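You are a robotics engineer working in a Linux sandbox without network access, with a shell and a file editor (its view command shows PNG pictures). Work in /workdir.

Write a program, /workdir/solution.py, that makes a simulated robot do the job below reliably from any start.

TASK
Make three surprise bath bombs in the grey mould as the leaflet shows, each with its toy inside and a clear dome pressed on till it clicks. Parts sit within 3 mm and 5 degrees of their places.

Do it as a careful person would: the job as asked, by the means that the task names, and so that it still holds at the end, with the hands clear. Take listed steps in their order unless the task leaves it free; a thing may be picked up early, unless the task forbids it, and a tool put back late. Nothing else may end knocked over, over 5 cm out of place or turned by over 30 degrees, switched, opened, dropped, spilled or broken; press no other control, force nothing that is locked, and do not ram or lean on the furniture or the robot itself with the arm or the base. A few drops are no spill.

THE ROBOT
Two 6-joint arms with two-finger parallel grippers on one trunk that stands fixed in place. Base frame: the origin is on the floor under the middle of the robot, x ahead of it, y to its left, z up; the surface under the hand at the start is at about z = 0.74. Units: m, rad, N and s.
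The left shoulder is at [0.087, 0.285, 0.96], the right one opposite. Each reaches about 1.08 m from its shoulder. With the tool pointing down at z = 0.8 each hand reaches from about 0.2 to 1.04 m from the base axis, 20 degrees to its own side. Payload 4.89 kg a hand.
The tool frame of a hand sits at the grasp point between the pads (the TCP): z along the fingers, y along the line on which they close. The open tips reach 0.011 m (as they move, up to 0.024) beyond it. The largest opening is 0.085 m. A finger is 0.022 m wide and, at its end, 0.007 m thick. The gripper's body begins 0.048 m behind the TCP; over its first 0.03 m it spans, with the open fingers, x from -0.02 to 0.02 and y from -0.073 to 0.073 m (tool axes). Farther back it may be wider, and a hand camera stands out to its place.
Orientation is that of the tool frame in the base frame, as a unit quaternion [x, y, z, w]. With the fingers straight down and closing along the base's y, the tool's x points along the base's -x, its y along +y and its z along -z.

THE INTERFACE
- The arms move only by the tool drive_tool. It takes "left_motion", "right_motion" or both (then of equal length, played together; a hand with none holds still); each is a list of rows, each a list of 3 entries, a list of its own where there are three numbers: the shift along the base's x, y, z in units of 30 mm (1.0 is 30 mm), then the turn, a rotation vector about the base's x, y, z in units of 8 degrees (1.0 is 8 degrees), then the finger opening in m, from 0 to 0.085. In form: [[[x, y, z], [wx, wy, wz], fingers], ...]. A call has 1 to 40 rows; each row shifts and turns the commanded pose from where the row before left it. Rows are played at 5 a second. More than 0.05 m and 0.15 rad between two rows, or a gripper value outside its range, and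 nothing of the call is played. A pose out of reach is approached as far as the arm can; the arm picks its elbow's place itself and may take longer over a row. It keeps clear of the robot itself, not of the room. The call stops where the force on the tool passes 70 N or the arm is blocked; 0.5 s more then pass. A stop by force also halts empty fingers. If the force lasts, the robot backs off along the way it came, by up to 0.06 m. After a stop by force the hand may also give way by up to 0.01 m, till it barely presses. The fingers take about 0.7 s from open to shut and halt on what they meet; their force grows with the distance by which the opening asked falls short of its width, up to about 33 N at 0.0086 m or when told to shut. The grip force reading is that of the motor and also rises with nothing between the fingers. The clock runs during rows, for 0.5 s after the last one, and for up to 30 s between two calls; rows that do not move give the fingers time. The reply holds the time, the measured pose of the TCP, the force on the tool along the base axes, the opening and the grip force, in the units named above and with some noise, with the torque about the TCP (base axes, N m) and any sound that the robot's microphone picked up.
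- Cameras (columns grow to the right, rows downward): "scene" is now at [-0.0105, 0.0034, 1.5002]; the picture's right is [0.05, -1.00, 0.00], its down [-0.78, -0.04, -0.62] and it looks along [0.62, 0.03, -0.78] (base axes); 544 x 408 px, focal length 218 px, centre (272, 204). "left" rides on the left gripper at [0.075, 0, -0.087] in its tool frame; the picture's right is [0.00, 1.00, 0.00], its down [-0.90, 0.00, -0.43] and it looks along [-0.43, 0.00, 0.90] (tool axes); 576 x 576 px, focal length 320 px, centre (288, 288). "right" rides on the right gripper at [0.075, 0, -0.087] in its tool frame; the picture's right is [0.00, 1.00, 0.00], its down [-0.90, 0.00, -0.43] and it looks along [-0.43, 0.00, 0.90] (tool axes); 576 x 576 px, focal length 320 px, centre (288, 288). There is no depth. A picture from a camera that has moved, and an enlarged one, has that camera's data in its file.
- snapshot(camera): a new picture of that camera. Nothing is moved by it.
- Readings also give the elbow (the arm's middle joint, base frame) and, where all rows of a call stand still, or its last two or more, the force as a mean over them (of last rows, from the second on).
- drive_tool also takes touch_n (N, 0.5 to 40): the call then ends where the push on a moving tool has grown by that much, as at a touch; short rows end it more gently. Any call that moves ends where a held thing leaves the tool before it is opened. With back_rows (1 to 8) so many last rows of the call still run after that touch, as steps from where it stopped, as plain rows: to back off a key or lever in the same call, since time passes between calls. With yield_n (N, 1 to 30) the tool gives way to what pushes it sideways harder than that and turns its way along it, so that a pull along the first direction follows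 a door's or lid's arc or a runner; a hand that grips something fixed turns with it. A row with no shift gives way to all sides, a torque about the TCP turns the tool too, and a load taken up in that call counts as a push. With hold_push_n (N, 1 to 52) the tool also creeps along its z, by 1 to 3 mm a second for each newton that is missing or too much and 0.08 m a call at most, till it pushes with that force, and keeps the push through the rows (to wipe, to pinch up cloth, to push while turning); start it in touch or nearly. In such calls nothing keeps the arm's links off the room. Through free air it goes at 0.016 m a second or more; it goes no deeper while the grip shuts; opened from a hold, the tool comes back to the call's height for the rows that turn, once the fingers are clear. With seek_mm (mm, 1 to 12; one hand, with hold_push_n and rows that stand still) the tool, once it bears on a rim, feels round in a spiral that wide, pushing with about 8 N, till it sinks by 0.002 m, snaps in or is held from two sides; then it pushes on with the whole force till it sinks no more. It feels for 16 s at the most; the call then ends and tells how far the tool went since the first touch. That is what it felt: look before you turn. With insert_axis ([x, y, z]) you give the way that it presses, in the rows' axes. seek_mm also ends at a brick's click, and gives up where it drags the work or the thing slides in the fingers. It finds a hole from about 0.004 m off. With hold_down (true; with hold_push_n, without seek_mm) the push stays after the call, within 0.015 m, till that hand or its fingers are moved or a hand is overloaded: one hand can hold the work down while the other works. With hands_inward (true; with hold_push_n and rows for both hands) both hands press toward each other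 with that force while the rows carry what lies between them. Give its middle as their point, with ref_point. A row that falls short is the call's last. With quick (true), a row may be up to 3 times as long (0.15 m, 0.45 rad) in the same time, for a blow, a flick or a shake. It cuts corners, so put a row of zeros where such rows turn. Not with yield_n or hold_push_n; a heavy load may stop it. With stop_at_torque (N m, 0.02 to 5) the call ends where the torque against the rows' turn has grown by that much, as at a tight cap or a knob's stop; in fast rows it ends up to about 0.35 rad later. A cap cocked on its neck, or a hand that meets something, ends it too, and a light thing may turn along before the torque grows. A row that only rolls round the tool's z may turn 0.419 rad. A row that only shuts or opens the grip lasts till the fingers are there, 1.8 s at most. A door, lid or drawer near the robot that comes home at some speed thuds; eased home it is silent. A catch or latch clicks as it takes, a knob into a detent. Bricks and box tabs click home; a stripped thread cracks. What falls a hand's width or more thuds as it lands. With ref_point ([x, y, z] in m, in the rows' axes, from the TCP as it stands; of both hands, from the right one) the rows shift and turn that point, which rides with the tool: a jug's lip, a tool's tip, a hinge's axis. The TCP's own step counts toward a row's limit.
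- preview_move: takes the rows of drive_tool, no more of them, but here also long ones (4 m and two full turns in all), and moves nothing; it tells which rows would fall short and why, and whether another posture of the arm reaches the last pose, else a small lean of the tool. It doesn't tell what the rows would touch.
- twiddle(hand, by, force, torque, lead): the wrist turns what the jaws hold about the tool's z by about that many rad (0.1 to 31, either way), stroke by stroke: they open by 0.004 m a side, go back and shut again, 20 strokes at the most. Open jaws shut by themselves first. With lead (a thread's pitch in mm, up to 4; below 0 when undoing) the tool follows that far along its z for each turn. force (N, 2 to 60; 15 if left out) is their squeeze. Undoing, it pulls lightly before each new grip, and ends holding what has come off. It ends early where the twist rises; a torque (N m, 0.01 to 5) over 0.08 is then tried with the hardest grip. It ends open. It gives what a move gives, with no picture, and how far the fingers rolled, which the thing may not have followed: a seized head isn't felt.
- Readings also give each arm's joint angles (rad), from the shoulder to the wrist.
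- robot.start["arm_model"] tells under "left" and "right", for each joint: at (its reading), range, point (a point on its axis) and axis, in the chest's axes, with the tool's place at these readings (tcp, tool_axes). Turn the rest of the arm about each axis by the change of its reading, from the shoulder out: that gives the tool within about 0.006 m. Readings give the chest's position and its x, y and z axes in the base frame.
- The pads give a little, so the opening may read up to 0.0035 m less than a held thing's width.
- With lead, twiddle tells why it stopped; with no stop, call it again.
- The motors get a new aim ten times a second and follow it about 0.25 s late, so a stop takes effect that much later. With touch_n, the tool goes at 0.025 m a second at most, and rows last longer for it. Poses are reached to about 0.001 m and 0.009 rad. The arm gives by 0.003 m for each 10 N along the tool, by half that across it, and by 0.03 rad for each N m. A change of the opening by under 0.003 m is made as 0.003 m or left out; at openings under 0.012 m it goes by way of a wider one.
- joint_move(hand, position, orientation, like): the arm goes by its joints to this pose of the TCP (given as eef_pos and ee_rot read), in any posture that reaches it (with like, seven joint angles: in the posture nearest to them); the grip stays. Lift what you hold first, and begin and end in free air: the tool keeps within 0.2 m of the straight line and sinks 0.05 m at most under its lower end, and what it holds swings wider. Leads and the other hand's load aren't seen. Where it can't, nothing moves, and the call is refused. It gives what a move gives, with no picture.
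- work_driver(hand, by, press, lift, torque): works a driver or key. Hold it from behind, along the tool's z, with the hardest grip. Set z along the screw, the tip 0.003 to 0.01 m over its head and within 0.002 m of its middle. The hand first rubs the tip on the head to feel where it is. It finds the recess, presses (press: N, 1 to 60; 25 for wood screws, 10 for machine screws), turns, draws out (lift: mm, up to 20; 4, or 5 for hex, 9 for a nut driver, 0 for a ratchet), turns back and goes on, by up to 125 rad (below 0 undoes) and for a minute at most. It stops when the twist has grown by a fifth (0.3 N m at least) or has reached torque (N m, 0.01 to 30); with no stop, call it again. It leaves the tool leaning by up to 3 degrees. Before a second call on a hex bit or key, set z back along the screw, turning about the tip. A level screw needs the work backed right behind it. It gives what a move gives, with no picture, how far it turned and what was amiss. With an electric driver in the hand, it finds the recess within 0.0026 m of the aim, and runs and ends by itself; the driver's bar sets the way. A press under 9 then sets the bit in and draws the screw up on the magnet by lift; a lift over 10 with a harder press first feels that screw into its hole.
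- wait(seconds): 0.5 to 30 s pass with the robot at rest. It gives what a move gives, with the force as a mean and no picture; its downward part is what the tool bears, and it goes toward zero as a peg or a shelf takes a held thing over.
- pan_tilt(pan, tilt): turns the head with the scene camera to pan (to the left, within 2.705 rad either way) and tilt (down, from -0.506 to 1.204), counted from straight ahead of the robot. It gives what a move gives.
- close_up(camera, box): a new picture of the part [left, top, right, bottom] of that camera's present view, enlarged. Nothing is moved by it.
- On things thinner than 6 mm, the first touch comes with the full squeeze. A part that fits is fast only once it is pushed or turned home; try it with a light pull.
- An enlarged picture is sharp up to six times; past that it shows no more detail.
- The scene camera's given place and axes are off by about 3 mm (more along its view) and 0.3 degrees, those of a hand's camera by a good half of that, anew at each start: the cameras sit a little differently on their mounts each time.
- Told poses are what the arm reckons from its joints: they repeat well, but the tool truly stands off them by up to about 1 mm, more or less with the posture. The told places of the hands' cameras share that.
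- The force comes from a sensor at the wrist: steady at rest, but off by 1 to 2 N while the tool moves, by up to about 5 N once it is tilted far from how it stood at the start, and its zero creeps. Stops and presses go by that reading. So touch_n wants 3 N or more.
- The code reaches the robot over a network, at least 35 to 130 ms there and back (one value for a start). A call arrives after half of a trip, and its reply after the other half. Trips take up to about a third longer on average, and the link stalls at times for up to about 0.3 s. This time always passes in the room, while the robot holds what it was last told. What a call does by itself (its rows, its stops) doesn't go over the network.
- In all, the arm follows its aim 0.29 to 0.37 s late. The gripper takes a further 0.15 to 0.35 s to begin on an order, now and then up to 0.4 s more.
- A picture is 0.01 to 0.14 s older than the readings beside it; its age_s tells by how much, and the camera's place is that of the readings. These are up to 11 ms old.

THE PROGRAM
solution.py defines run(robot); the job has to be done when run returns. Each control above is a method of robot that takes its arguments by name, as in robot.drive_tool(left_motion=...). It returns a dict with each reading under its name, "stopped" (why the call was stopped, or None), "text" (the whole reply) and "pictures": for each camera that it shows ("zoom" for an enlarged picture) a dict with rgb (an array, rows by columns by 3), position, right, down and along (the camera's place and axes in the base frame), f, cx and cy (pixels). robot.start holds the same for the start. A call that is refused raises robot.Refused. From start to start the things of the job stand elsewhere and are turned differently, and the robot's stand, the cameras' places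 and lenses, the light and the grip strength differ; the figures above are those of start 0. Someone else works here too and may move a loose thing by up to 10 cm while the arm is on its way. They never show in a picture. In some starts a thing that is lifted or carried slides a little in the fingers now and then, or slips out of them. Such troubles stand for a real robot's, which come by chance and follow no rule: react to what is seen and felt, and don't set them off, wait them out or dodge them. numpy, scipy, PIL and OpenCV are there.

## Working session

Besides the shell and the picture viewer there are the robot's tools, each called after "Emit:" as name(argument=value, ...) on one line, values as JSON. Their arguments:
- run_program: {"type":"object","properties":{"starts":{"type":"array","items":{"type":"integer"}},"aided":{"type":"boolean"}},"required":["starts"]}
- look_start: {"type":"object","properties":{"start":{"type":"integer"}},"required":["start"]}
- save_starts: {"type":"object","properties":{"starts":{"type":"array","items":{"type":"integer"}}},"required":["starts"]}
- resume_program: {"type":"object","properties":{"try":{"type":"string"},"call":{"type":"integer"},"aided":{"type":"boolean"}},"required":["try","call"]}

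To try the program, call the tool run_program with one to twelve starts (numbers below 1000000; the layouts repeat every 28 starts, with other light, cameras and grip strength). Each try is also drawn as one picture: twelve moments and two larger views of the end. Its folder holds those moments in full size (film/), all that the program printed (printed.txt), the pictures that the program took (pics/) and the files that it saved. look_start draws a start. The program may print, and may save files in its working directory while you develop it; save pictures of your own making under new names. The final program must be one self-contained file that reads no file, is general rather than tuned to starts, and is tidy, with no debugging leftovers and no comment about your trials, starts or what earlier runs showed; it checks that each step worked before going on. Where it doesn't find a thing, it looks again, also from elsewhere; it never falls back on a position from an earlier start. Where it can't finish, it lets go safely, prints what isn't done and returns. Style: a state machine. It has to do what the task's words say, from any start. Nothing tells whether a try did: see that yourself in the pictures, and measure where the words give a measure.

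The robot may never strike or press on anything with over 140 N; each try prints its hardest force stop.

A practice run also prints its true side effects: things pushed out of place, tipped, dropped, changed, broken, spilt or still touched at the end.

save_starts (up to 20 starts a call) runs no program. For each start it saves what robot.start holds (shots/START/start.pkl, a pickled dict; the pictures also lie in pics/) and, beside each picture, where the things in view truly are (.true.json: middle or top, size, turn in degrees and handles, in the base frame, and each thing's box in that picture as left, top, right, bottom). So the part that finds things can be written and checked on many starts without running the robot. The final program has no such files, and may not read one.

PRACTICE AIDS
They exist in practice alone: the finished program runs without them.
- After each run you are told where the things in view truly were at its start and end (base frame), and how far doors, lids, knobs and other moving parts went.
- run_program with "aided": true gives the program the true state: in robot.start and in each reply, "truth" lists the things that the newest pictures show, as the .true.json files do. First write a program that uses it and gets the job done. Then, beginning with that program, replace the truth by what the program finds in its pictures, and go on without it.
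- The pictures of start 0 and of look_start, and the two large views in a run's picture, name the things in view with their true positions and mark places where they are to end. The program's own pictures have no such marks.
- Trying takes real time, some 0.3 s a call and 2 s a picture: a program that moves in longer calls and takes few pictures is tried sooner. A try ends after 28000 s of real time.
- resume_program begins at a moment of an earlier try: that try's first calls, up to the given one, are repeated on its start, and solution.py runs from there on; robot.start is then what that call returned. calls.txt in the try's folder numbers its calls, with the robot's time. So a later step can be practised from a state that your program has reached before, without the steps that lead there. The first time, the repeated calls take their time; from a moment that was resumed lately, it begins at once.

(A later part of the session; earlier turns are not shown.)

Emit:
run_program(starts=[14,15,16,17,18,19,20,21,22,23,24,25], aided=false)

```text
start 14: the program ran to its end; ended at 890 s after 430 calls; force stops 0; side effects: none; picture: runs/085_start14/film.png
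truly, at the start (base frame, m): three cup mould middle [0.575, 0.042, 0.749], turned -91.0 degrees; lower shell middle [0.575, 0.306, 0.761], turned 165.0 degrees; tiny toy duck middle [0.547, -0.355, 0.758], turned -71.0 degrees; upper shell middle [0.647, 0.314, 0.759], turned 89.0 degrees; lower shell middle [0.48, 0.429, 0.761], turned 88.0 degrees; tiny toy fish middle [0.553, -0.11, 0.75], turned -95.0 degrees; upper shell middle [0.619, 0.218, 0.759], turned -34.0 degrees; lower shell middle [0.477, 0.319, 0.761], turned -155.0 degrees; tiny toy frog middle [0.54, -0.271, 0.758], turned 13.0 degrees; upper shell middle [0.612, 0.403, 0.759], turned 1.0 degrees; mould dome middle [0.475, -0.115, 0.77], turned -79.0 degrees; mould dome middle [0.52, -0.214, 0.773], turned -83.0 degrees; mould dome middle [0.626, -0.269, 0.773], turned 153.0 degrees; shell board middle [0.558, 0.337, 0.744], turned -88.0 degrees; kitchen scale tare button middle [0.717, 0.44, 0.759], slid to -0.0 (shut 0.0, open 0.002); kitchen scale middle [0.803, 0.495, 0.749], turned -90.0 degrees
truly, at the end (base frame, m): three cup mould middle [0.575, 0.042, 0.749], turned -90.0 degrees; lower shell middle [0.582, 0.122, 0.761], turned 150.0 degrees; upper shell middle [0.582, 0.122, 0.783], turned 73.0 degrees; lower shell middle [0.58, 0.042, 0.761], turned 8.0 degrees; upper shell middle [0.58, 0.042, 0.783], turned -46.0 degrees; lower shell middle [0.579, -0.037, 0.761], turned 179.0 degrees; upper shell middle [0.58, -0.037, 0.783], turned -58.0 degrees; mould dome middle [0.58, -0.038, 0.777], turned -74.0 degrees; mould dome middle [0.581, 0.042, 0.777], turned -86.0 degrees; mould dome middle [0.582, 0.122, 0.777], turned -153.0 degrees; shell board middle [0.558, 0.337, 0.744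], turned -88.0 degrees; toy and dome board middle [0.57, -0.255, 0.744], turned -90.0 degrees; measuring jug middle [0.765, -0.375, 0.812], turned -90.0 degrees
truly, parts that move: kitchen scale tare button slides from 0 (shut) to 2 (open) mm: -0 at the start, -0 to -0 on the way, -0 at the end
pink lower shell: it slipped out
blue lower shell: it slipped out
green lower shell: it slipped out
green lower shell: what was seen is not the part
All three bath bombs are made.

start 15: the program ran to its end; ended at 797 s after 385 calls; force stops 0; side effects: none; picture: runs/085_start15/film.png
truly, at the start (base frame, m): three cup mould middle [0.707, -0.003, 0.749], turned -91.0 degrees; lower shell middle [0.592, 0.215, 0.761], turned -144.0 degrees; tiny toy duck middle [0.593, -0.304, 0.758], turned 147.0 degrees; upper shell middle [0.758, 0.309, 0.759], turned 19.0 degrees; lower shell middle [0.597, 0.366, 0.761], turned -173.0 degrees; tiny toy fish middle [0.597, -0.362, 0.758], turned 85.0 degrees; upper shell middle [0.706, 0.213, 0.759], turned -91.0 degrees; lower shell middle [0.587, 0.295, 0.761], turned -118.0 degrees; tiny toy frog middle [0.698, -0.24, 0.758], turned -128.0 degrees; upper shell middle [0.686, 0.357, 0.759], turned 94.0 degrees; mould dome middle [0.557, -0.219, 0.771], turned 179.0 degrees; mould dome middle [0.763, -0.301, 0.773], turned -179.0 degrees; mould dome middle [0.71, -0.393, 0.773], turned -90.0 degrees; shell board middle [0.663, 0.299, 0.744], turned -91.0 degrees; toy and dome board middle [0.67, -0.305, 0.744], turned -90.0 degrees; kitchen scale tare button middle [0.817, 0.39, 0.759], slid to -0.0 (shut 0.0, open 0.002)
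truly, at the end (base frame, m): three cup mould middle [0.706, -0.003, 0.749], turned -91.0 degrees; lower shell middle [0.713, 0.077, 0.761], turned -146.0 degrees; upper shell middle [0.713, 0.077, 0.783], turned 1.0 degrees; lower shell middle [0.711, -0.002, 0.761], turned 118.0 degrees; upper shell middle [0.711, -0.002, 0.783], turned -92.0 degrees; lower shell middle [0.711, -0.083, 0.761], turned -134.0 degrees; upper shell middle [0.711, -0.083, 0.783], turned 46.0 degrees; mould dome middle [0.71, -0.083, 0.777], turned -148.0 degrees; mould dome middle [0.712, -0.003, 0.777], turned -32.0 degrees; shell board middle [0.663, 0.299, 0.744], turned -91.0 degrees; toy and dome board middle [0.67, -0.305, 0.744], turned -90.0 degrees
truly, parts that move: kitchen scale tare button slides from 0 (shut) to 2 (open) mm: -0 at the start, -0 to -0 on the way, -0 at the end; mould lid turns from 0 (shut) to 172 (open) degrees: -0 at the start, -0 to -0 on the way, -0 at the end
blue lower shell: it slipped out
All three bath bombs are made.

start 16: the program ran to its end; ended at 767 s after 372 calls; force stops 0; side effects: none; picture: runs/085_start16/film.png
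truly, at the start (base frame, m): three cup mould middle [0.54, 0.09, 0.749], turned -90.0 degrees; lower shell middle [0.475, 0.3, 0.761], turned -90.0 degrees; upper shell middle [0.447, 0.216, 0.752], turned 112.0 degrees; lower shell middle [0.558, 0.397, 0.761], turned -100.0 degrees; tiny toy fish middle [0.638, -0.16, 0.748], turned -155.0 degrees; upper shell middle [0.562, 0.474, 0.759], turned 148.0 degrees; lower shell middle [0.447, 0.451, 0.761], turned 174.0 degrees; upper shell middle [0.468, 0.368, 0.759], turned -76.0 degrees; mould dome middle [0.473, -0.113, 0.773], turned -137.0 degrees; mould dome middle [0.546, -0.198, 0.773], turned -86.0 degrees; mould dome middle [0.552, -0.286, 0.773], turned -86.0 degrees; leaflet middle [0.732, 0.09, 0.873], turned -90.0 degrees; measuring jug middle [0.715, -0.325, 0.812], turned -90.0 degrees; toy and dome board middle [0.506, -0.201, 0.744], turned -86.0 degrees; shell board middle [0.52, 0.385, 0.744], turned -90.0 degrees; kitchen scale tare button middle [0.667, 0.49, 0.759], slid to -0.0 (shut 0.0, open 0.002)
truly, at the end (base frame, m): three cup mould middle [0.54, 0.09, 0.749], turned -90.0 degrees; lower shell middle [0.546, 0.169, 0.761], turned -150.0 degrees; upper shell middle [0.546, 0.169, 0.783], turned 156.0 degrees; lower shell middle [0.546, 0.09, 0.761], turned -129.0 degrees; upper shell middle [0.546, 0.09, 0.783], turned 102.0 degrees; lower shell middle [0.546, 0.01, 0.761], turned 111.0 degrees; upper shell middle [0.546, 0.01, 0.783], turned -138.0 degrees; mould dome middle [0.546, 0.17, 0.777], turned -123.0 degrees; mould dome middle [0.546, 0.09, 0.777], turned -47.0 degrees; mould dome middle [0.546, 0.01, 0.777], turned -44.0 degrees; shell board middle [0.52, 0.385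, 0.744], turned -90.0 degrees; toy and dome board middle [0.506, -0.201, 0.744], turned -86.0 degrees; measuring jug middle [0.715, -0.325, 0.812], turned -90.0 degrees; drying tray middle [0.732, -0.575, 0.747], turned -90.0 degrees
truly, parts that move: kitchen scale tare button slides from 0 (shut) to 2 (open) mm: -0 at the start, -0 to -0 on the way, -0 at the end
green lower shell: it has been moved
All three bath bombs are made.

start 17: the program ran to its end; ended at 812 s after 400 calls; force stops 0; side effects: none; picture: runs/085_start17/film.png
truly, at the start (base frame, m): three cup mould middle [0.695, -0.013, 0.749], turned 90.0 degrees; lower shell middle [0.621, 0.211, 0.761], turned 135.0 degrees; tiny toy duck middle [0.585, -0.175, 0.748], turned 108.0 degrees; upper shell middle [0.699, 0.214, 0.759], turned -85.0 degrees; lower shell middle [0.675, 0.37, 0.761], turned -90.0 degrees; tiny toy fish middle [0.626, -0.298, 0.758], turned 100.0 degrees; upper shell middle [0.765, 0.2, 0.759], turned -90.0 degrees; lower shell middle [0.784, 0.273, 0.761], turned -79.0 degrees; tiny toy frog middle [0.697, -0.248, 0.758], turned -109.0 degrees; upper shell middle [0.77, 0.354, 0.759], turned -156.0 degrees; mould dome middle [0.685, -0.404, 0.773], turned -80.0 degrees; mould dome middle [0.792, -0.295, 0.773], turned 58.0 degrees; mould dome middle [0.77, -0.399, 0.773], turned -125.0 degrees; toy and dome board middle [0.72, -0.305, 0.744], turned -90.0 degrees; measuring jug middle [0.915, -0.425, 0.812], turned -90.0 degrees; shell board middle [0.72, 0.285, 0.744], turned -90.0 degrees
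truly, at the end (base frame, m): three cup mould middle [0.695, -0.014, 0.749], turned 90.0 degrees; lower shell middle [0.689, -0.094, 0.761], turned 137.0 degrees; upper shell middle [0.689, -0.094, 0.783], turned -87.0 degrees; lower shell middle [0.689, -0.013, 0.761], turned -147.0 degrees; upper shell middle [0.689, -0.013, 0.783], turned -106.0 degrees; lower shell middle [0.688, 0.066, 0.761], turned -80.0 degrees; upper shell middle [0.688, 0.066, 0.783], turned -155.0 degrees; mould dome middle [0.688, 0.066, 0.777], turned 77.0 degrees; mould dome middle [0.689, -0.094, 0.777], turned -95.0 degrees
truly, parts that move: kitchen scale tare button slides from 0 (shut) to 2 (open) mm: -0 at the start, -0 to -0 on the way, -0 at the end
green lower shell: it has been moved
All three bath bombs are made.

start 18: the program ran to its end; ended at 962 s after 435 calls; force stops 0; side effects: none; picture: runs/085_start18/film.png
truly, at the start (base frame, m): three cup mould middle [0.591, -0.097, 0.749], turned -126.0 degrees; lower shell middle [0.575, 0.1, 0.761], turned -90.0 degrees; tiny toy duck middle [0.59, -0.417, 0.758], turned 24.0 degrees; upper shell middle [0.719, 0.173, 0.759], turned -23.0 degrees; lower shell middle [0.546, 0.253, 0.761], turned 160.0 degrees; tiny toy fish middle [0.526, -0.372, 0.758], turned -92.0 degrees; upper shell middle [0.686, 0.096, 0.759], turned 139.0 degrees; lower shell middle [0.576, 0.175, 0.761], turned 98.0 degrees; tiny toy frog middle [0.74, -0.484, 0.748], turned -90.0 degrees; upper shell middle [0.651, 0.284, 0.759], turned -72.0 degrees; mould dome middle [0.559, -0.285, 0.773], turned 172.0 degrees; mould dome middle [0.65, -0.41, 0.773], turned -91.0 degrees; mould dome middle [0.62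, -0.492, 0.773], turned -53.0 degrees; toy and dome board middle [0.61, -0.409, 0.744], turned -91.0 degrees; kitchen scale tare button middle [0.767, 0.29, 0.759], slid to -0.0 (shut 0.0, open 0.002); leaflet middle [0.832, -0.11, 0.873], turned -90.0 degrees
truly, at the end (base frame, m): three cup mould middle [0.591, -0.097, 0.749], turned -126.0 degrees; lower shell middle [0.643, -0.036, 0.761], turned -65.0 degrees; upper shell middle [0.643, -0.035, 0.783], turned -43.0 degrees; lower shell middle [0.596, -0.1, 0.761], turned 125.0 degrees; upper shell middle [0.596, -0.101, 0.783], turned 103.0 degrees; lower shell middle [0.549, -0.165, 0.761], turned 75.0 degrees; upper shell middle [0.549, -0.165, 0.783], turned -109.0 degrees; mould dome middle [0.596, -0.101, 0.777], turned -166.0 degrees; mould dome middle [0.549, -0.165, 0.777], turned -69.0 degrees; mould dome middle [0.643, -0.036, 0.777], turned 21.0 degrees; toy and dome board middle [0.61, -0.409, 0.744], turned -91.0 degrees
truly, parts that move: kitchen scale tare button slides from 0 (shut) to 2 (open) mm: -0 at the start, -0 to -0 on the way, -0 at the end
All three bath bombs are made.

start 19: the program ran to its end; ended at 757 s after 378 calls; force stops 0; side effects: none; picture: runs/085_start19/film.png
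truly, at the start (base frame, m): three cup mould middle [0.626, -0.064, 0.749], turned -86.0 degrees; lower shell middle [0.597, 0.142, 0.761], turned -180.0 degrees; tiny toy duck middle [0.532, -0.383, 0.758], turned 144.0 degrees; upper shell middle [0.665, 0.235, 0.759], turned -90.0 degrees; lower shell middle [0.593, 0.337, 0.761], turned 149.0 degrees; tiny toy fish middle [0.579, -0.329, 0.758], turned -8.0 degrees; upper shell middle [0.665, 0.15, 0.759], turned -90.0 degrees; lower shell middle [0.549, 0.229, 0.761], turned 109.0 degrees; tiny toy frog middle [0.563, -0.226, 0.758], turned -83.0 degrees; upper shell middle [0.665, 0.32, 0.759], turned -90.0 degrees; mould dome middle [0.641, -0.263, 0.773], turned 164.0 degrees; mould dome middle [0.647, -0.351, 0.773], turned 120.0 degrees; mould dome middle [0.66, -0.443, 0.773], turned -90.0 degrees; shell board middle [0.62, 0.235, 0.744], turned -90.0 degrees; kitchen scale tare button middle [0.767, 0.34, 0.759], slid to -0.0 (shut 0.0, open 0.002); kitchen scale middle [0.853, 0.395, 0.749], turned -90.0 degrees
truly, at the end (base frame, m): three cup mould middle [0.626, -0.064, 0.749], turned -86.0 degrees; lower shell middle [0.627, 0.017, 0.761], turned 167.0 degrees; upper shell middle [0.627, 0.017, 0.783], turned -103.0 degrees; lower shell middle [0.632, -0.063, 0.761], turned 109.0 degrees; upper shell middle [0.632, -0.063, 0.783], turned -87.0 degrees; lower shell middle [0.638, -0.143, 0.761], turned 70.0 degrees; upper shell middle [0.638, -0.143, 0.783], turned -146.0 degrees; mould dome middle [0.632, -0.064, 0.777], turned -179.0 degrees; mould dome middle [0.637, -0.144, 0.777], turned 152.0 degrees; mould dome middle [0.627, 0.016, 0.777], turned -28.0 degrees; toy and dome board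 middle [0.62, -0.355, 0.744], turned -90.0 degrees; shell board middle [0.62, 0.235, 0.744], turned -90.0 degrees
truly, parts that move: kitchen scale tare button slides from 0 (shut) to 2 (open) mm: -0 at the start, -0 to -0 on the way, -0 at the end
All three bath bombs are made.

start 20: the program ran to its end; ended at 878 s after 420 calls; force stops 0; side effects: none; picture: runs/085_start20/film.png
truly, at the start (base frame, m): three cup mould middle [0.487, 0.058, 0.749], turned -82.0 degrees; lower shell middle [0.477, 0.28, 0.761], turned 91.0 degrees; tiny toy duck middle [0.437, -0.298, 0.758], turned 14.0 degrees; upper shell middle [0.554, 0.345, 0.759], turned -89.0 degrees; lower shell middle [0.462, 0.427, 0.761], turned -89.0 degrees; tiny toy fish middle [0.398, -0.231, 0.748], turned 88.0 degrees; upper shell middle [0.555, 0.26, 0.759], turned -89.0 degrees; lower shell middle [0.464, 0.343, 0.761], turned -89.0 degrees; tiny toy frog middle [0.404, -0.337, 0.75], turned 15.0 degrees; upper shell middle [0.552, 0.43, 0.759], turned -89.0 degrees; mould dome middle [0.561, -0.142, 0.773], turned -73.0 degrees; mould dome middle [0.56, -0.255, 0.773], turned -90.0 degrees; mould dome middle [0.56, -0.343, 0.773], turned -90.0 degrees; leaflet middle [0.732, 0.04, 0.873], turned -90.0 degrees; kitchen scale tare button middle [0.667, 0.44, 0.759], slid to -0.0 (shut 0.0, open 0.002); toy and dome board middle [0.52, -0.255, 0.744], turned -90.0 degrees
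truly, at the end (base frame, m): three cup mould middle [0.486, 0.058, 0.749], turned -81.0 degrees; lower shell middle [0.48, 0.138, 0.761], turned 100.0 degrees; upper shell middle [0.48, 0.139, 0.783], turned -126.0 degrees; lower shell middle [0.492, 0.058, 0.761], turned -141.0 degrees; upper shell middle [0.492, 0.058, 0.783], turned -123.0 degrees; lower shell middle [0.505, -0.02, 0.761], turned -141.0 degrees; upper shell middle [0.504, -0.02, 0.783], turned -140.0 degrees; mould dome middle [0.48, 0.138, 0.777], turned -55.0 degrees; mould dome middle [0.504, -0.02, 0.777], turned -66.0 degrees; mould dome middle [0.492, 0.059, 0.777], turned -23.0 degrees; shell board middle [0.509, 0.344, 0.744], turned -89.0 degrees; toy and dome board middle [0.52, -0.255, 0.744], turned -90.0 degrees; measuring jug middle [0.715, -0.375, 0.812], turned -90.0 degrees
truly, parts that move: kitchen scale tare button slides from 0 (shut) to 2 (open) mm: -0 at the start, -0 to -0 on the way, -0 at the end
fish: it slipped out
purple upper shell: it has been moved
All three bath bombs are made.

start 21: the program ran to its end; ended at 883 s after 432 calls; force stops 0; side effects: none; picture: runs/085_start21/film.png
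truly, at the start (base frame, m): three cup mould middle [0.581, -0.061, 0.749], turned -92.0 degrees; lower shell middle [0.472, 0.146, 0.761], turned -110.0 degrees; tiny toy duck middle [0.516, -0.195, 0.748], turned 171.0 degrees; upper shell middle [0.639, 0.236, 0.759], turned -7.0 degrees; lower shell middle [0.561, 0.238, 0.761], turned 80.0 degrees; tiny toy fish middle [0.476, -0.3, 0.758], turned 79.0 degrees; upper shell middle [0.549, 0.14, 0.759], turned -111.0 degrees; lower shell middle [0.476, 0.223, 0.761], turned 62.0 degrees; tiny toy frog middle [0.483, -0.369, 0.758], turned -155.0 degrees; upper shell middle [0.592, 0.302, 0.759], turned -90.0 degrees; mould dome middle [0.546, -0.305, 0.773], turned -86.0 degrees; mould dome middle [0.641, -0.35, 0.773], turned -150.0 degrees; mould dome middle [0.485, -0.443, 0.773], turned 147.0 degrees; kitchen scale tare button middle [0.717, 0.34, 0.759], slid to -0.0 (shut 0.0, open 0.002); toy and dome board middle [0.57, -0.355, 0.744], turned -90.0 degrees; leaflet middle [0.782, -0.06, 0.873], turned -90.0 degrees
truly, at the end (base frame, m): three cup mould middle [0.581, -0.061, 0.749], turned -92.0 degrees; lower shell middle [0.589, 0.018, 0.761], turned -97.0 degrees; upper shell middle [0.589, 0.017, 0.783], turned 13.0 degrees; lower shell middle [0.587, -0.062, 0.761], turned 19.0 degrees; upper shell middle [0.587, -0.062, 0.783], turned -112.0 degrees; lower shell middle [0.585, -0.141, 0.761], turned 61.0 degrees; upper shell middle [0.585, -0.141, 0.783], turned -137.0 degrees; mould dome middle [0.587, -0.061, 0.777], turned -76.0 degrees; mould dome middle [0.585, -0.141, 0.777], turned -126.0 degrees; toy and dome board middle [0.57, -0.355, 0.744], turned -90.0 degrees; shell board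 middle [0.546, 0.217, 0.744], turned -90.0 degrees; measuring jug middle [0.765, -0.475, 0.812], turned -90.0 degrees
truly, parts that move: kitchen scale tare button slides from 0 (shut) to 2 (open) mm: -0 at the start, -0 to -0 on the way, -0 at the end
blue lower shell: the grip missed
white upper shell: it slipped out
All three bath bombs are made.

start 22: the program ran to its end; ended at 799 s after 395 calls; force stops 0; side effects: none; picture: runs/085_start22/film.png
truly, at the start (base frame, m): three cup mould middle [0.757, 0.047, 0.749], turned -87.0 degrees; lower shell middle [0.645, 0.191, 0.757], turned 34.0 degrees; tiny toy duck middle [0.661, -0.308, 0.758], turned 54.0 degrees; upper shell middle [0.782, 0.321, 0.759], turned -175.0 degrees; lower shell middle [0.631, 0.421, 0.761], turned 176.0 degrees; tiny toy fish middle [0.65, -0.087, 0.75], turned 73.0 degrees; upper shell middle [0.765, 0.25, 0.759], turned -90.0 degrees; lower shell middle [0.705, 0.317, 0.761], turned 12.0 degrees; tiny toy frog middle [0.664, -0.217, 0.758], turned 14.0 degrees; upper shell middle [0.736, 0.402, 0.759], turned -62.0 degrees; mould dome middle [0.699, -0.148, 0.773], turned 177.0 degrees; mould dome middle [0.756, -0.243, 0.773], turned -45.0 degrees; mould dome middle [0.748, -0.339, 0.773], turned -88.0 degrees; toy and dome board middle [0.705, -0.252, 0.744], turned -88.0 degrees; shell board middle [0.72, 0.335, 0.744], turned -90.0 degrees; kitchen scale tare button middle [0.867, 0.44, 0.759], slid to -0.0 (shut 0.0, open 0.002)
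truly, at the end (base frame, m): three cup mould middle [0.757, 0.047, 0.749], turned -88.0 degrees; lower shell middle [0.76, 0.128, 0.761], turned 38.0 degrees; upper shell middle [0.76, 0.128, 0.783], turned 142.0 degrees; lower shell middle [0.763, 0.048, 0.761], turned 147.0 degrees; upper shell middle [0.763, 0.048, 0.783], turned -89.0 degrees; lower shell middle [0.767, -0.031, 0.761], turned 1.0 degrees; upper shell middle [0.767, -0.032, 0.783], turned -103.0 degrees; mould dome middle [0.763, 0.047, 0.777], turned -154.0 degrees; mould dome middle [0.766, -0.032, 0.777], turned -31.0 degrees
truly, parts that move: kitchen scale tare button slides from 0 (shut) to 2 (open) mm: -0 at the start, -0 to -0 on the way, -0 at the end
fish: the grip missed
All three bath bombs are made.

start 23: the program ran to its end; ended at 768 s after 375 calls; force stops 0; side effects: none; picture: runs/085_start23/film.png
truly, at the start (base frame, m): three cup mould middle [0.713, 0.06, 0.749], turned -90.0 degrees; lower shell middle [0.61, 0.217, 0.758], turned 157.0 degrees; tiny toy duck middle [0.633, -0.228, 0.758], turned 23.0 degrees; upper shell middle [0.765, 0.335, 0.759], turned -90.0 degrees; lower shell middle [0.685, 0.418, 0.761], turned -104.0 degrees; tiny toy fish middle [0.63, -0.277, 0.758], turned -34.0 degrees; upper shell middle [0.782, 0.252, 0.759], turned -42.0 degrees; lower shell middle [0.675, 0.335, 0.761], turned -90.0 degrees; tiny toy frog middle [0.708, -0.296, 0.758], turned -86.0 degrees; upper shell middle [0.765, 0.42, 0.759], turned -90.0 degrees; mould dome middle [0.772, -0.145, 0.773], turned -156.0 degrees; mould dome middle [0.788, -0.249, 0.773], turned -73.0 degrees; mould dome middle [0.806, -0.357, 0.773],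 turned -84.0 degrees; shell board middle [0.72, 0.335, 0.744], turned -90.0 degrees; kitchen scale tare button middle [0.867, 0.44, 0.759], slid to -0.0 (shut 0.0, open 0.002); toy and dome board middle [0.72, -0.255, 0.744], turned -90.0 degrees
truly, at the end (base frame, m): three cup mould middle [0.713, 0.06, 0.749], turned -90.0 degrees; lower shell middle [0.72, 0.139, 0.761], turned 159.0 degrees; upper shell middle [0.72, 0.14, 0.783], turned -107.0 degrees; lower shell middle [0.72, 0.06, 0.761], turned -149.0 degrees; upper shell middle [0.72, 0.06, 0.783], turned -43.0 degrees; lower shell middle [0.719, -0.02, 0.761], turned -121.0 degrees; upper shell middle [0.72, -0.019, 0.783], turned -136.0 degrees; mould dome middle [0.719, -0.02, 0.777], turned -129.0 degrees; mould dome middle [0.719, 0.06, 0.777], turned -58.0 degrees; mould dome middle [0.72, 0.14, 0.777], turned -42.0 degrees
truly, parts that move: kitchen scale tare button slides from 0 (shut) to 2 (open) mm: -0 at the start, -0 to -0 on the way, -0 at the end
All three bath bombs are made.

start 24: the program ran to its end; ended at 829 s after 412 calls; force stops 0; side effects: none; picture: runs/085_start24/film.png
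truly, at the start (base frame, m): three cup mould middle [0.524, 0.044, 0.749], turned -87.0 degrees; lower shell middle [0.465, 0.238, 0.761], turned -90.0 degrees; tiny toy duck middle [0.617, -0.332, 0.758], turned -9.0 degrees; upper shell middle [0.565, 0.315, 0.759], turned 138.0 degrees; lower shell middle [0.483, 0.426, 0.761], turned 119.0 degrees; tiny toy fish middle [0.438, -0.109, 0.75], turned 52.0 degrees; upper shell middle [0.555, 0.239, 0.759], turned -90.0 degrees; lower shell middle [0.439, 0.339, 0.761], turned 59.0 degrees; tiny toy frog middle [0.425, -0.34, 0.758], turned 116.0 degrees; upper shell middle [0.574, 0.396, 0.759], turned 20.0 degrees; mould dome middle [0.56, -0.167, 0.773], turned -90.0 degrees; mould dome middle [0.451, -0.185, 0.773], turned 18.0 degrees; mould dome middle [0.404, -0.269, 0.77], turned -175.0 degrees; kitchen scale tare button middle [0.667, 0.44, 0.759], slid to -0.0 (shut 0.0, open 0.002); kitchen scale middle [0.753, 0.495, 0.749], turned -90.0 degrees; leaflet middle [0.732, 0.04, 0.873], turned -90.0 degrees
truly, at the end (base frame, m): three cup mould middle [0.524, 0.044, 0.749], turned -87.0 degrees; lower shell middle [0.526, 0.125, 0.761], turned -87.0 degrees; upper shell middle [0.526, 0.125, 0.783], turned 122.0 degrees; lower shell middle [0.53, 0.046, 0.761], turned 62.0 degrees; upper shell middle [0.53, 0.046, 0.783], turned -100.0 degrees; lower shell middle [0.533, -0.035, 0.761], turned 17.0 degrees; upper shell middle [0.534, -0.035, 0.783], turned -22.0 degrees; mould dome middle [0.526, 0.125, 0.777], turned -60.0 degrees; mould dome middle [0.53, 0.045, 0.777], turned 38.0 degrees; mould dome middle [0.534, -0.035, 0.777], turned -161.0 degrees; shell board middle [0.509, 0.324, 0.744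], turned -90.0 degrees; toy and dome board middle [0.52, -0.255, 0.744], turned -90.0 degrees; measuring jug middle [0.715, -0.375, 0.812], turned -90.0 degrees
truly, parts that move: kitchen scale tare button slides from 0 (shut) to 2 (open) mm: -0 at the start, -0 to -0 on the way, -0 at the end
All three bath bombs are made.

start 25: the program ran to its end; ended at 736 s after 372 calls; force stops 0; side effects: none; picture: runs/085_start25/film.png
truly, at the start (base frame, m): three cup mould middle [0.64, -0.11, 0.749], turned -90.0 degrees; lower shell middle [0.584, 0.063, 0.761], turned 64.0 degrees; tiny toy duck middle [0.605, -0.459, 0.758], turned 93.0 degrees; upper shell middle [0.687, 0.18, 0.759], turned -90.0 degrees; lower shell middle [0.527, 0.272, 0.761], turned -126.0 degrees; tiny toy fish middle [0.674, -0.332, 0.758], turned -168.0 degrees; upper shell middle [0.665, 0.1, 0.759], turned -90.0 degrees; lower shell middle [0.522, 0.185, 0.761], turned 88.0 degrees; upper shell middle [0.696, 0.281, 0.759], turned 35.0 degrees; mould dome middle [0.687, -0.28, 0.773], turned -89.0 degrees; mould dome middle [0.566, -0.383, 0.773], turned 123.0 degrees; mould dome middle [0.509, -0.256, 0.769], turned -97.0 degrees; kitchen scale tare button middle [0.767, 0.29, 0.759], slid to -0.0 (shut 0.0, open 0.002); kitchen scale middle [0.853, 0.345, 0.749], turned -90.0 degrees; shell board middle [0.62, 0.185, 0.744], turned -90.0 degrees; leaflet middle [0.832, -0.11, 0.873], turned -90.0 degrees
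truly, at the end (base frame, m): three cup mould middle [0.64, -0.11, 0.749], turned -90.0 degrees; lower shell middle [0.645, -0.03, 0.761], turned 65.0 degrees; upper shell middle [0.645, -0.03, 0.783], turned -107.0 degrees; lower shell middle [0.646, -0.11, 0.761], turned -170.0 degrees; upper shell middle [0.646, -0.11, 0.783], turned -91.0 degrees; lower shell middle [0.645, -0.19, 0.761], turned 89.0 degrees; upper shell middle [0.646, -0.19, 0.783], turned -11.0 degrees; mould dome middle [0.646, -0.19, 0.777], turned -59.0 degrees; mould dome middle [0.646, -0.11, 0.777], turned -180.0 degrees; mould dome middle [0.646, -0.03, 0.777], turned -84.0 degrees; toy and dome board middle [0.62, -0.405, 0.744], turned -90.0 degrees
truly, parts that move: kitchen scale tare button slides from 0 (shut) to 2 (open) mm: -0 at the start, -0 to -0 on the way, -0 at the end
All three bath bombs are made.
```

```bash
cd /workdir; cmp solution.py /tmp/final_085.py && echo same; ls runs | grep 085; ls runs/085_start15 runs/085_start15/film | head -60
```

```text
same
085_start14
085_start15
085_start16
085_start17
085_start18
085_start19
085_start20
085_start21
085_start22
085_start23
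085_start24
085_start25
runs/085_start15:
calls.txt
film
film.png
pics
printed.txt
solution.py

runs/085_start15/film:
00_0s.png
01_34s.png
02_77s.png
03_102s.png
04_135s.png
05_194s.png
06_243s.png
07_345s.png
08_428s.png
09_529s.png
10_735s.png
11_797s.png
```

View /workdir/runs/085_start15/film.png

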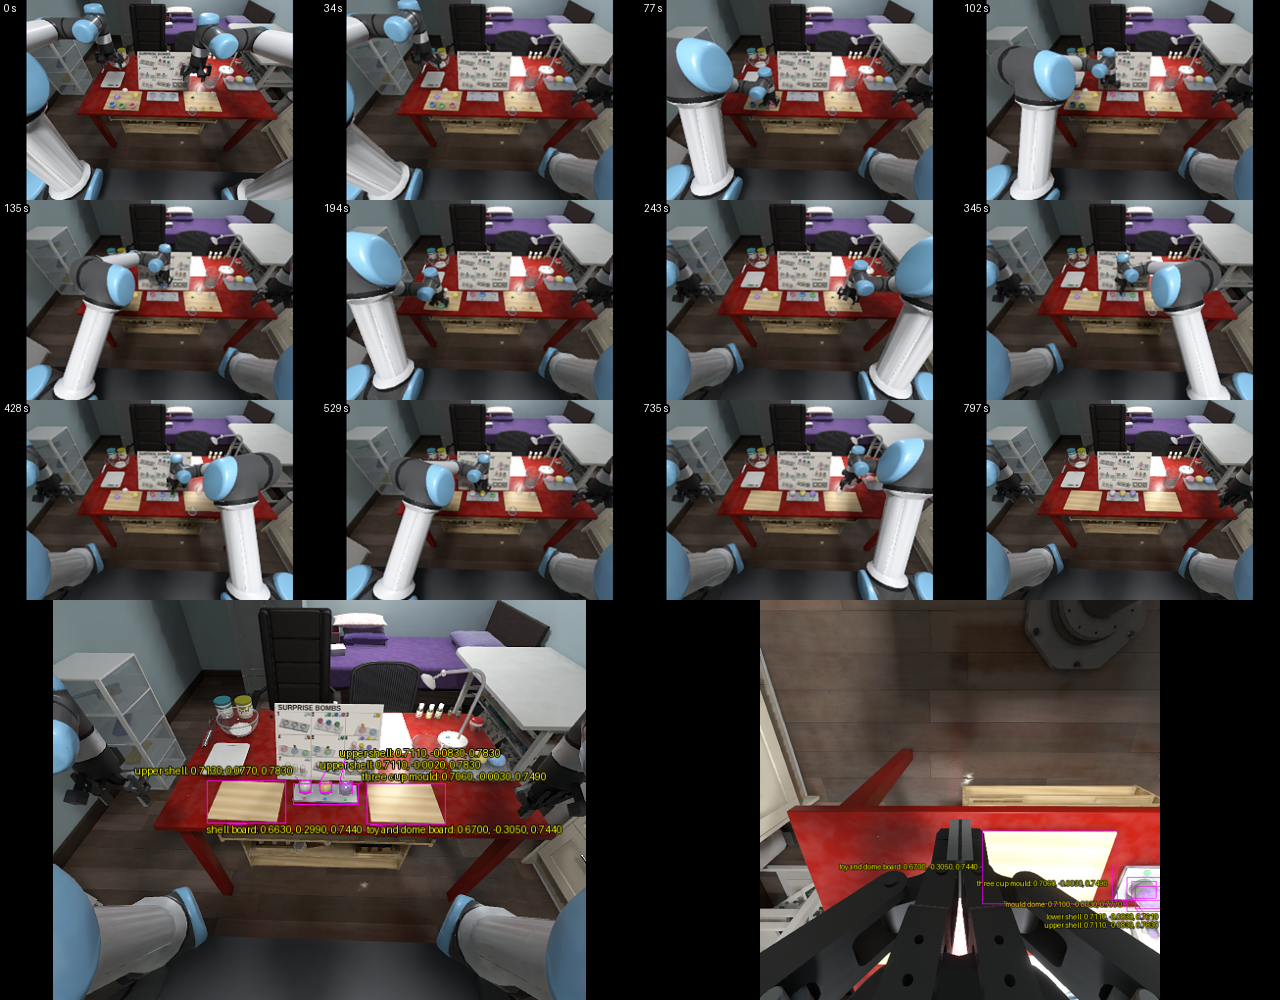

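```bash
cd /workdir; for s in 14 15 17 21 22; do echo == $s; ls runs/085_start$s/pics/*.png | tail -8 | xargs -n1 basename | tr '\n' ' '; echo; tail -12 runs/085_start$s/calls.txt | cut -c1-170; done; cat runs/085_start15/printed.txt | cut -c1-400
```

```text
== 14
450_zoom.png 452_zoom.png 456_right.png 457_zoom.png 464_right.png 465_zoom.png 473_right.png 474_zoom.png 
419 867.1 s drive_tool
420 868.7 s drive_tool
421 870.8 s drive_tool
422 872.7 s drive_tool
423 872.7 s snapshot
424 872.9 s close_up
425 875.7 s drive_tool
426 877.6 s drive_tool
427 878.7 s drive_tool
428 883.5 s drive_tool
429 884.5 s drive_tool
430 889.6 s drive_tool
== 15
404_zoom.png 406_zoom.png 409_right.png 410_zoom.png 417_right.png 418_zoom.png 427_right.png 428_zoom.png 
374 773.5 s drive_tool
375 775.3 s drive_tool
376 777.2 s drive_tool
377 779.2 s drive_tool
378 779.4 s snapshot
379 779.6 s close_up
380 782.3 s drive_tool
381 784.3 s drive_tool
382 785.5 s drive_tool
383 790.8 s drive_tool
384 792.0 s drive_tool
385 797.4 s drive_tool
== 17
420_zoom.png 422_zoom.png 425_right.png 426_zoom.png 434_right.png 435_zoom.png 443_right.png 444_zoom.png 
389 787.5 s drive_tool
390 789.2 s drive_tool
391 791.4 s drive_tool
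392 793.3 s drive_tool
393 793.4 s snapshot
394 793.6 s close_up
395 796.1 s drive_tool
396 798.0 s drive_tool
397 799.1 s drive_tool
398 804.6 s drive_tool
399 805.7 s drive_tool
400 811.6 s drive_tool
== 21
448_zoom.png 450_zoom.png 453_right.png 454_zoom.png 461_right.png 462_zoom.png 474_right.png 475_zoom.png 
421 860.6 s drive_tool
422 862.4 s drive_tool
423 864.3 s drive_tool
424 866.2 s drive_tool
425 866.2 s snapshot
426 866.4 s close_up
427 869.0 s drive_tool
428 871.0 s drive_tool
429 872.1 s drive_tool
430 876.9 s drive_tool
431 878.0 s drive_tool
432 882.6 s drive_tool
== 22
413_zoom.png 415_zoom.png 418_right.png 419_zoom.png 427_right.png 428_zoom.png 436_right.png 437_zoom.png 
384 775.4 s drive_tool
385 777.1 s drive_tool
386 779.0 s drive_tool
387 780.9 s drive_tool
388 780.9 s snapshot
389 781.1 s close_up
390 783.8 s drive_tool
391 785.6 s drive_tool
392 786.7 s drive_tool
393 792.2 s drive_tool
394 793.3 s drive_tool
395 799.0 s drive_tool
blue lower shell: it slipped out
All three bath bombs are made.
```

```bash
cd /workdir; cat dev/stack.py; sed -n 1,140p solution.py
```

```text
import sys
from PIL import Image, ImageDraw
cols,h=int(sys.argv[1]),int(sys.argv[2]); ims=[]
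for f in sys.argv[3:]:
    im=Image.open(f).convert('RGB'); im=im.resize((im.size[0]*h//im.size[1],h),Image.LANCZOS); ImageDraw.Draw(im).text((3,3),'/'.join(f.split('/')[-2:]),fill=(255,255,0)); ims.append(im)
w=max(i.size[0] for i in ims); W=Image.new('RGB',(cols*w,h*((len(ims)+cols-1)//cols)))
for i,im in enumerate(ims): W.paste(im,(i%cols*w,i//cols*h))
W.save('/tmp/a.png')
"""Makes three surprise bath bombs in the grey mould.

The hand cameras find each part by its colour and measure it by fitting its shape to the
edges in close-ups. The left hand sets the shells, the right hand the toys and the domes.
After survey and calibrate, the states for each part are

    next_step -> locate -> approach -> grasp -> aim -> set_in -> check (-> adjust, or press)

A part that lies badly goes by way of put_down or hand_over. A trouble in any state leads to
recover, and the part is looked for anew. Lengths are in mm and angles in degrees.
"""
from collections import Counter, namedtuple
from contextlib import suppress
from functools import cached_property, lru_cache
from heapq import heappop, heappush
from itertools import islice, product

import cv2
import numpy as np
from scipy import ndimage
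from scipy.spatial.transform import Rotation

# What the leaflet shows for each cup: lower shell (as the dot), toy, upper shell; and the way
# that the toys face, in the mould's frame.
RECIPE = [("pink", "duck", "white"), ("blue", "fish", "yellow"), ("green", "frog", "purple")]
TOY_HEADING = -30

TABLE = 740.0
X, Y, Z = np.eye(3)


# ---------------------------------------------------------------- geometry

def norm(v):
    return np.linalg.norm(v, axis=-1)


def unit(v):
    v = np.asarray(v, float)
    return v / (norm(v)[..., None] + 1e-12)


def turn(axis, angle):
    return Rotation.from_rotvec(np.radians(angle) * unit(axis)).as_matrix()


def turn_vector(R):
    return np.degrees(Rotation.from_matrix(R).as_rotvec())


def angle_between(a, b):
    return float(np.degrees(np.arccos(np.clip(unit(a) @ unit(b), -1, 1))))


def swing(a, b):
    """The shortest rotation that takes direction a to direction b."""
    return turn(np.cross(a, b) + 1e-9 * X, angle_between(a, b))


def across(direction):
    """Two unit vectors that make a right-handed frame with the direction."""
    first = unit(np.cross(direction, (0.31, 0.53, 0.79)))
    return first, np.cross(unit(direction), first)


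def bearing(direction):
    return float(np.degrees(np.arctan2(direction[1], direction[0])))


def wrap(angle):
    return (angle + 180) % 360 - 180


def circle(radius, centre=(0, 0, 0), count=48):
    """Points and tangents of a level circle."""
    a = np.linspace(0, 2 * np.pi, count, endpoint=False)
    out = np.stack([np.cos(a), np.sin(a), 0 * a], 1)
    return centre + radius * out, np.cross(Z, out)


def segment(a, b, count):
    """Points and tangents of a straight line."""
    return np.linspace(a, b, count + 2)[1:-1], np.tile(unit(np.subtract(b, a)), (count, 1))


def rectangle(half_x, half_y, z, count):
    corners = [(sx * half_x, sy * half_y, z) for sx, sy in ((1, 1), (-1, 1), (-1, -1), (1, -1))]
    return joined([segment(corners[i - 1], corners[i], count) for i in range(4)])


def joined(pairs):
    return tuple(np.concatenate(column) for column in zip(*pairs))


def along_loop(corners, step):
    """Evenly spaced points round a closed polygon, with the side that each lies on."""
    corners = np.asarray(corners, float)
    sides = np.roll(corners, -1, 0) - corners
    ends = np.cumsum(norm(sides))
    s = np.arange(0, ends[-1], step)
    i = np.searchsorted(ends, s, side="right")
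    return corners[i] + unit(sides[i]) * (s - ends[i] + norm(sides[i]))[:, None], sides[i]


def box_distance(points, low, high):
    d = np.maximum(np.subtract(low, points), np.subtract(points, high))
    return norm(np.maximum(d, 0)) + np.minimum(d.max(-1), 0)


class Pose:
    """Position and rotation of a frame; calling it maps points out of that frame."""

    def __init__(self, p=(0, 0, 0), R=np.eye(3)):
        self.p, self.R = np.array(p, float), R

    def __call__(self, points):
        return np.asarray(points, float) @ self.R.T + self.p

    def __matmul__(self, other):
        return Pose(self(other.p), self.R @ other.R)

    def local(self, points):
        return (np.asarray(points, float) - self.p) @ self.R

    def inverse(self):
        return Pose(-self.p @ self.R, self.R.T)

    def moved(self, shift):
        return Pose(self.p + shift, self.R)

    def turned(self, R, pivot):
        return Pose(pivot + R @ (self.p - pivot), R @ self.R)

    @property
    def axis(self):
        return self.R[:, 2]

    @property
    def tilt(self):
        return angle_between(self.axis, Z)
```

```bash
cd /workdir; fs=""; for s in 15 17 21 22; do fs="$fs $(ls runs/085_start$s/pics/*_zoom.png | tail -3)"; done; python3 dev/stack.py 3 330 $fs; cp /tmp/a.png /tmp/ends_a.png; fs=""; for s in 15 17 21 22; do fs="$fs $(ls runs/085_start$s/pics/*_right.png | tail -1)"; done; python3 dev/stack.py 2 576 $fs; cp /tmp/a.png /tmp/ends_b.png; sed -n '/^class Job/,$p' solution.py | grep -n "def " 
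```

```text
4:    def __init__(self, robot):
16:    def part(self):
20:    def other_hand(self):
23:    def run(self):
35:    def travel(self, hand, goal):
50:    def is_done(self, step):
53:    def park(self, hand):
59:    def choose_hand(self):
66:    def let_go(self, opening):
73:    def screens(self, *left_out):
78:    def search(self):
105:    def follow_mould(self, view, in_the_way=()):
116:    def search_mould(self):
131:    def seat(self):
136:    def off_seat(self, pose):
139:    def sits(self, pose):
144:    def accept(self, pose):
157:    def survey(self):
177:    def list_steps(self):
188:    def calibrate(self):
213:    def next_step(self):
225:    def locate(self):
268:    def review(self):
276:    def approach(self):
301:    def take(self, pose, hold, opening):
314:    def grasp(self):
325:    def hand_over(self):
344:    def put_down(self):
364:    def aim(self):
393:    def measure_load(self, view):
415:    def set_in(self, tool, aside, opening):
443:    def check(self):
468:    def adjust(self):
486:    def press(self):
502:    def recover(self):
519:    def finish(self):
537:def run(robot):
```

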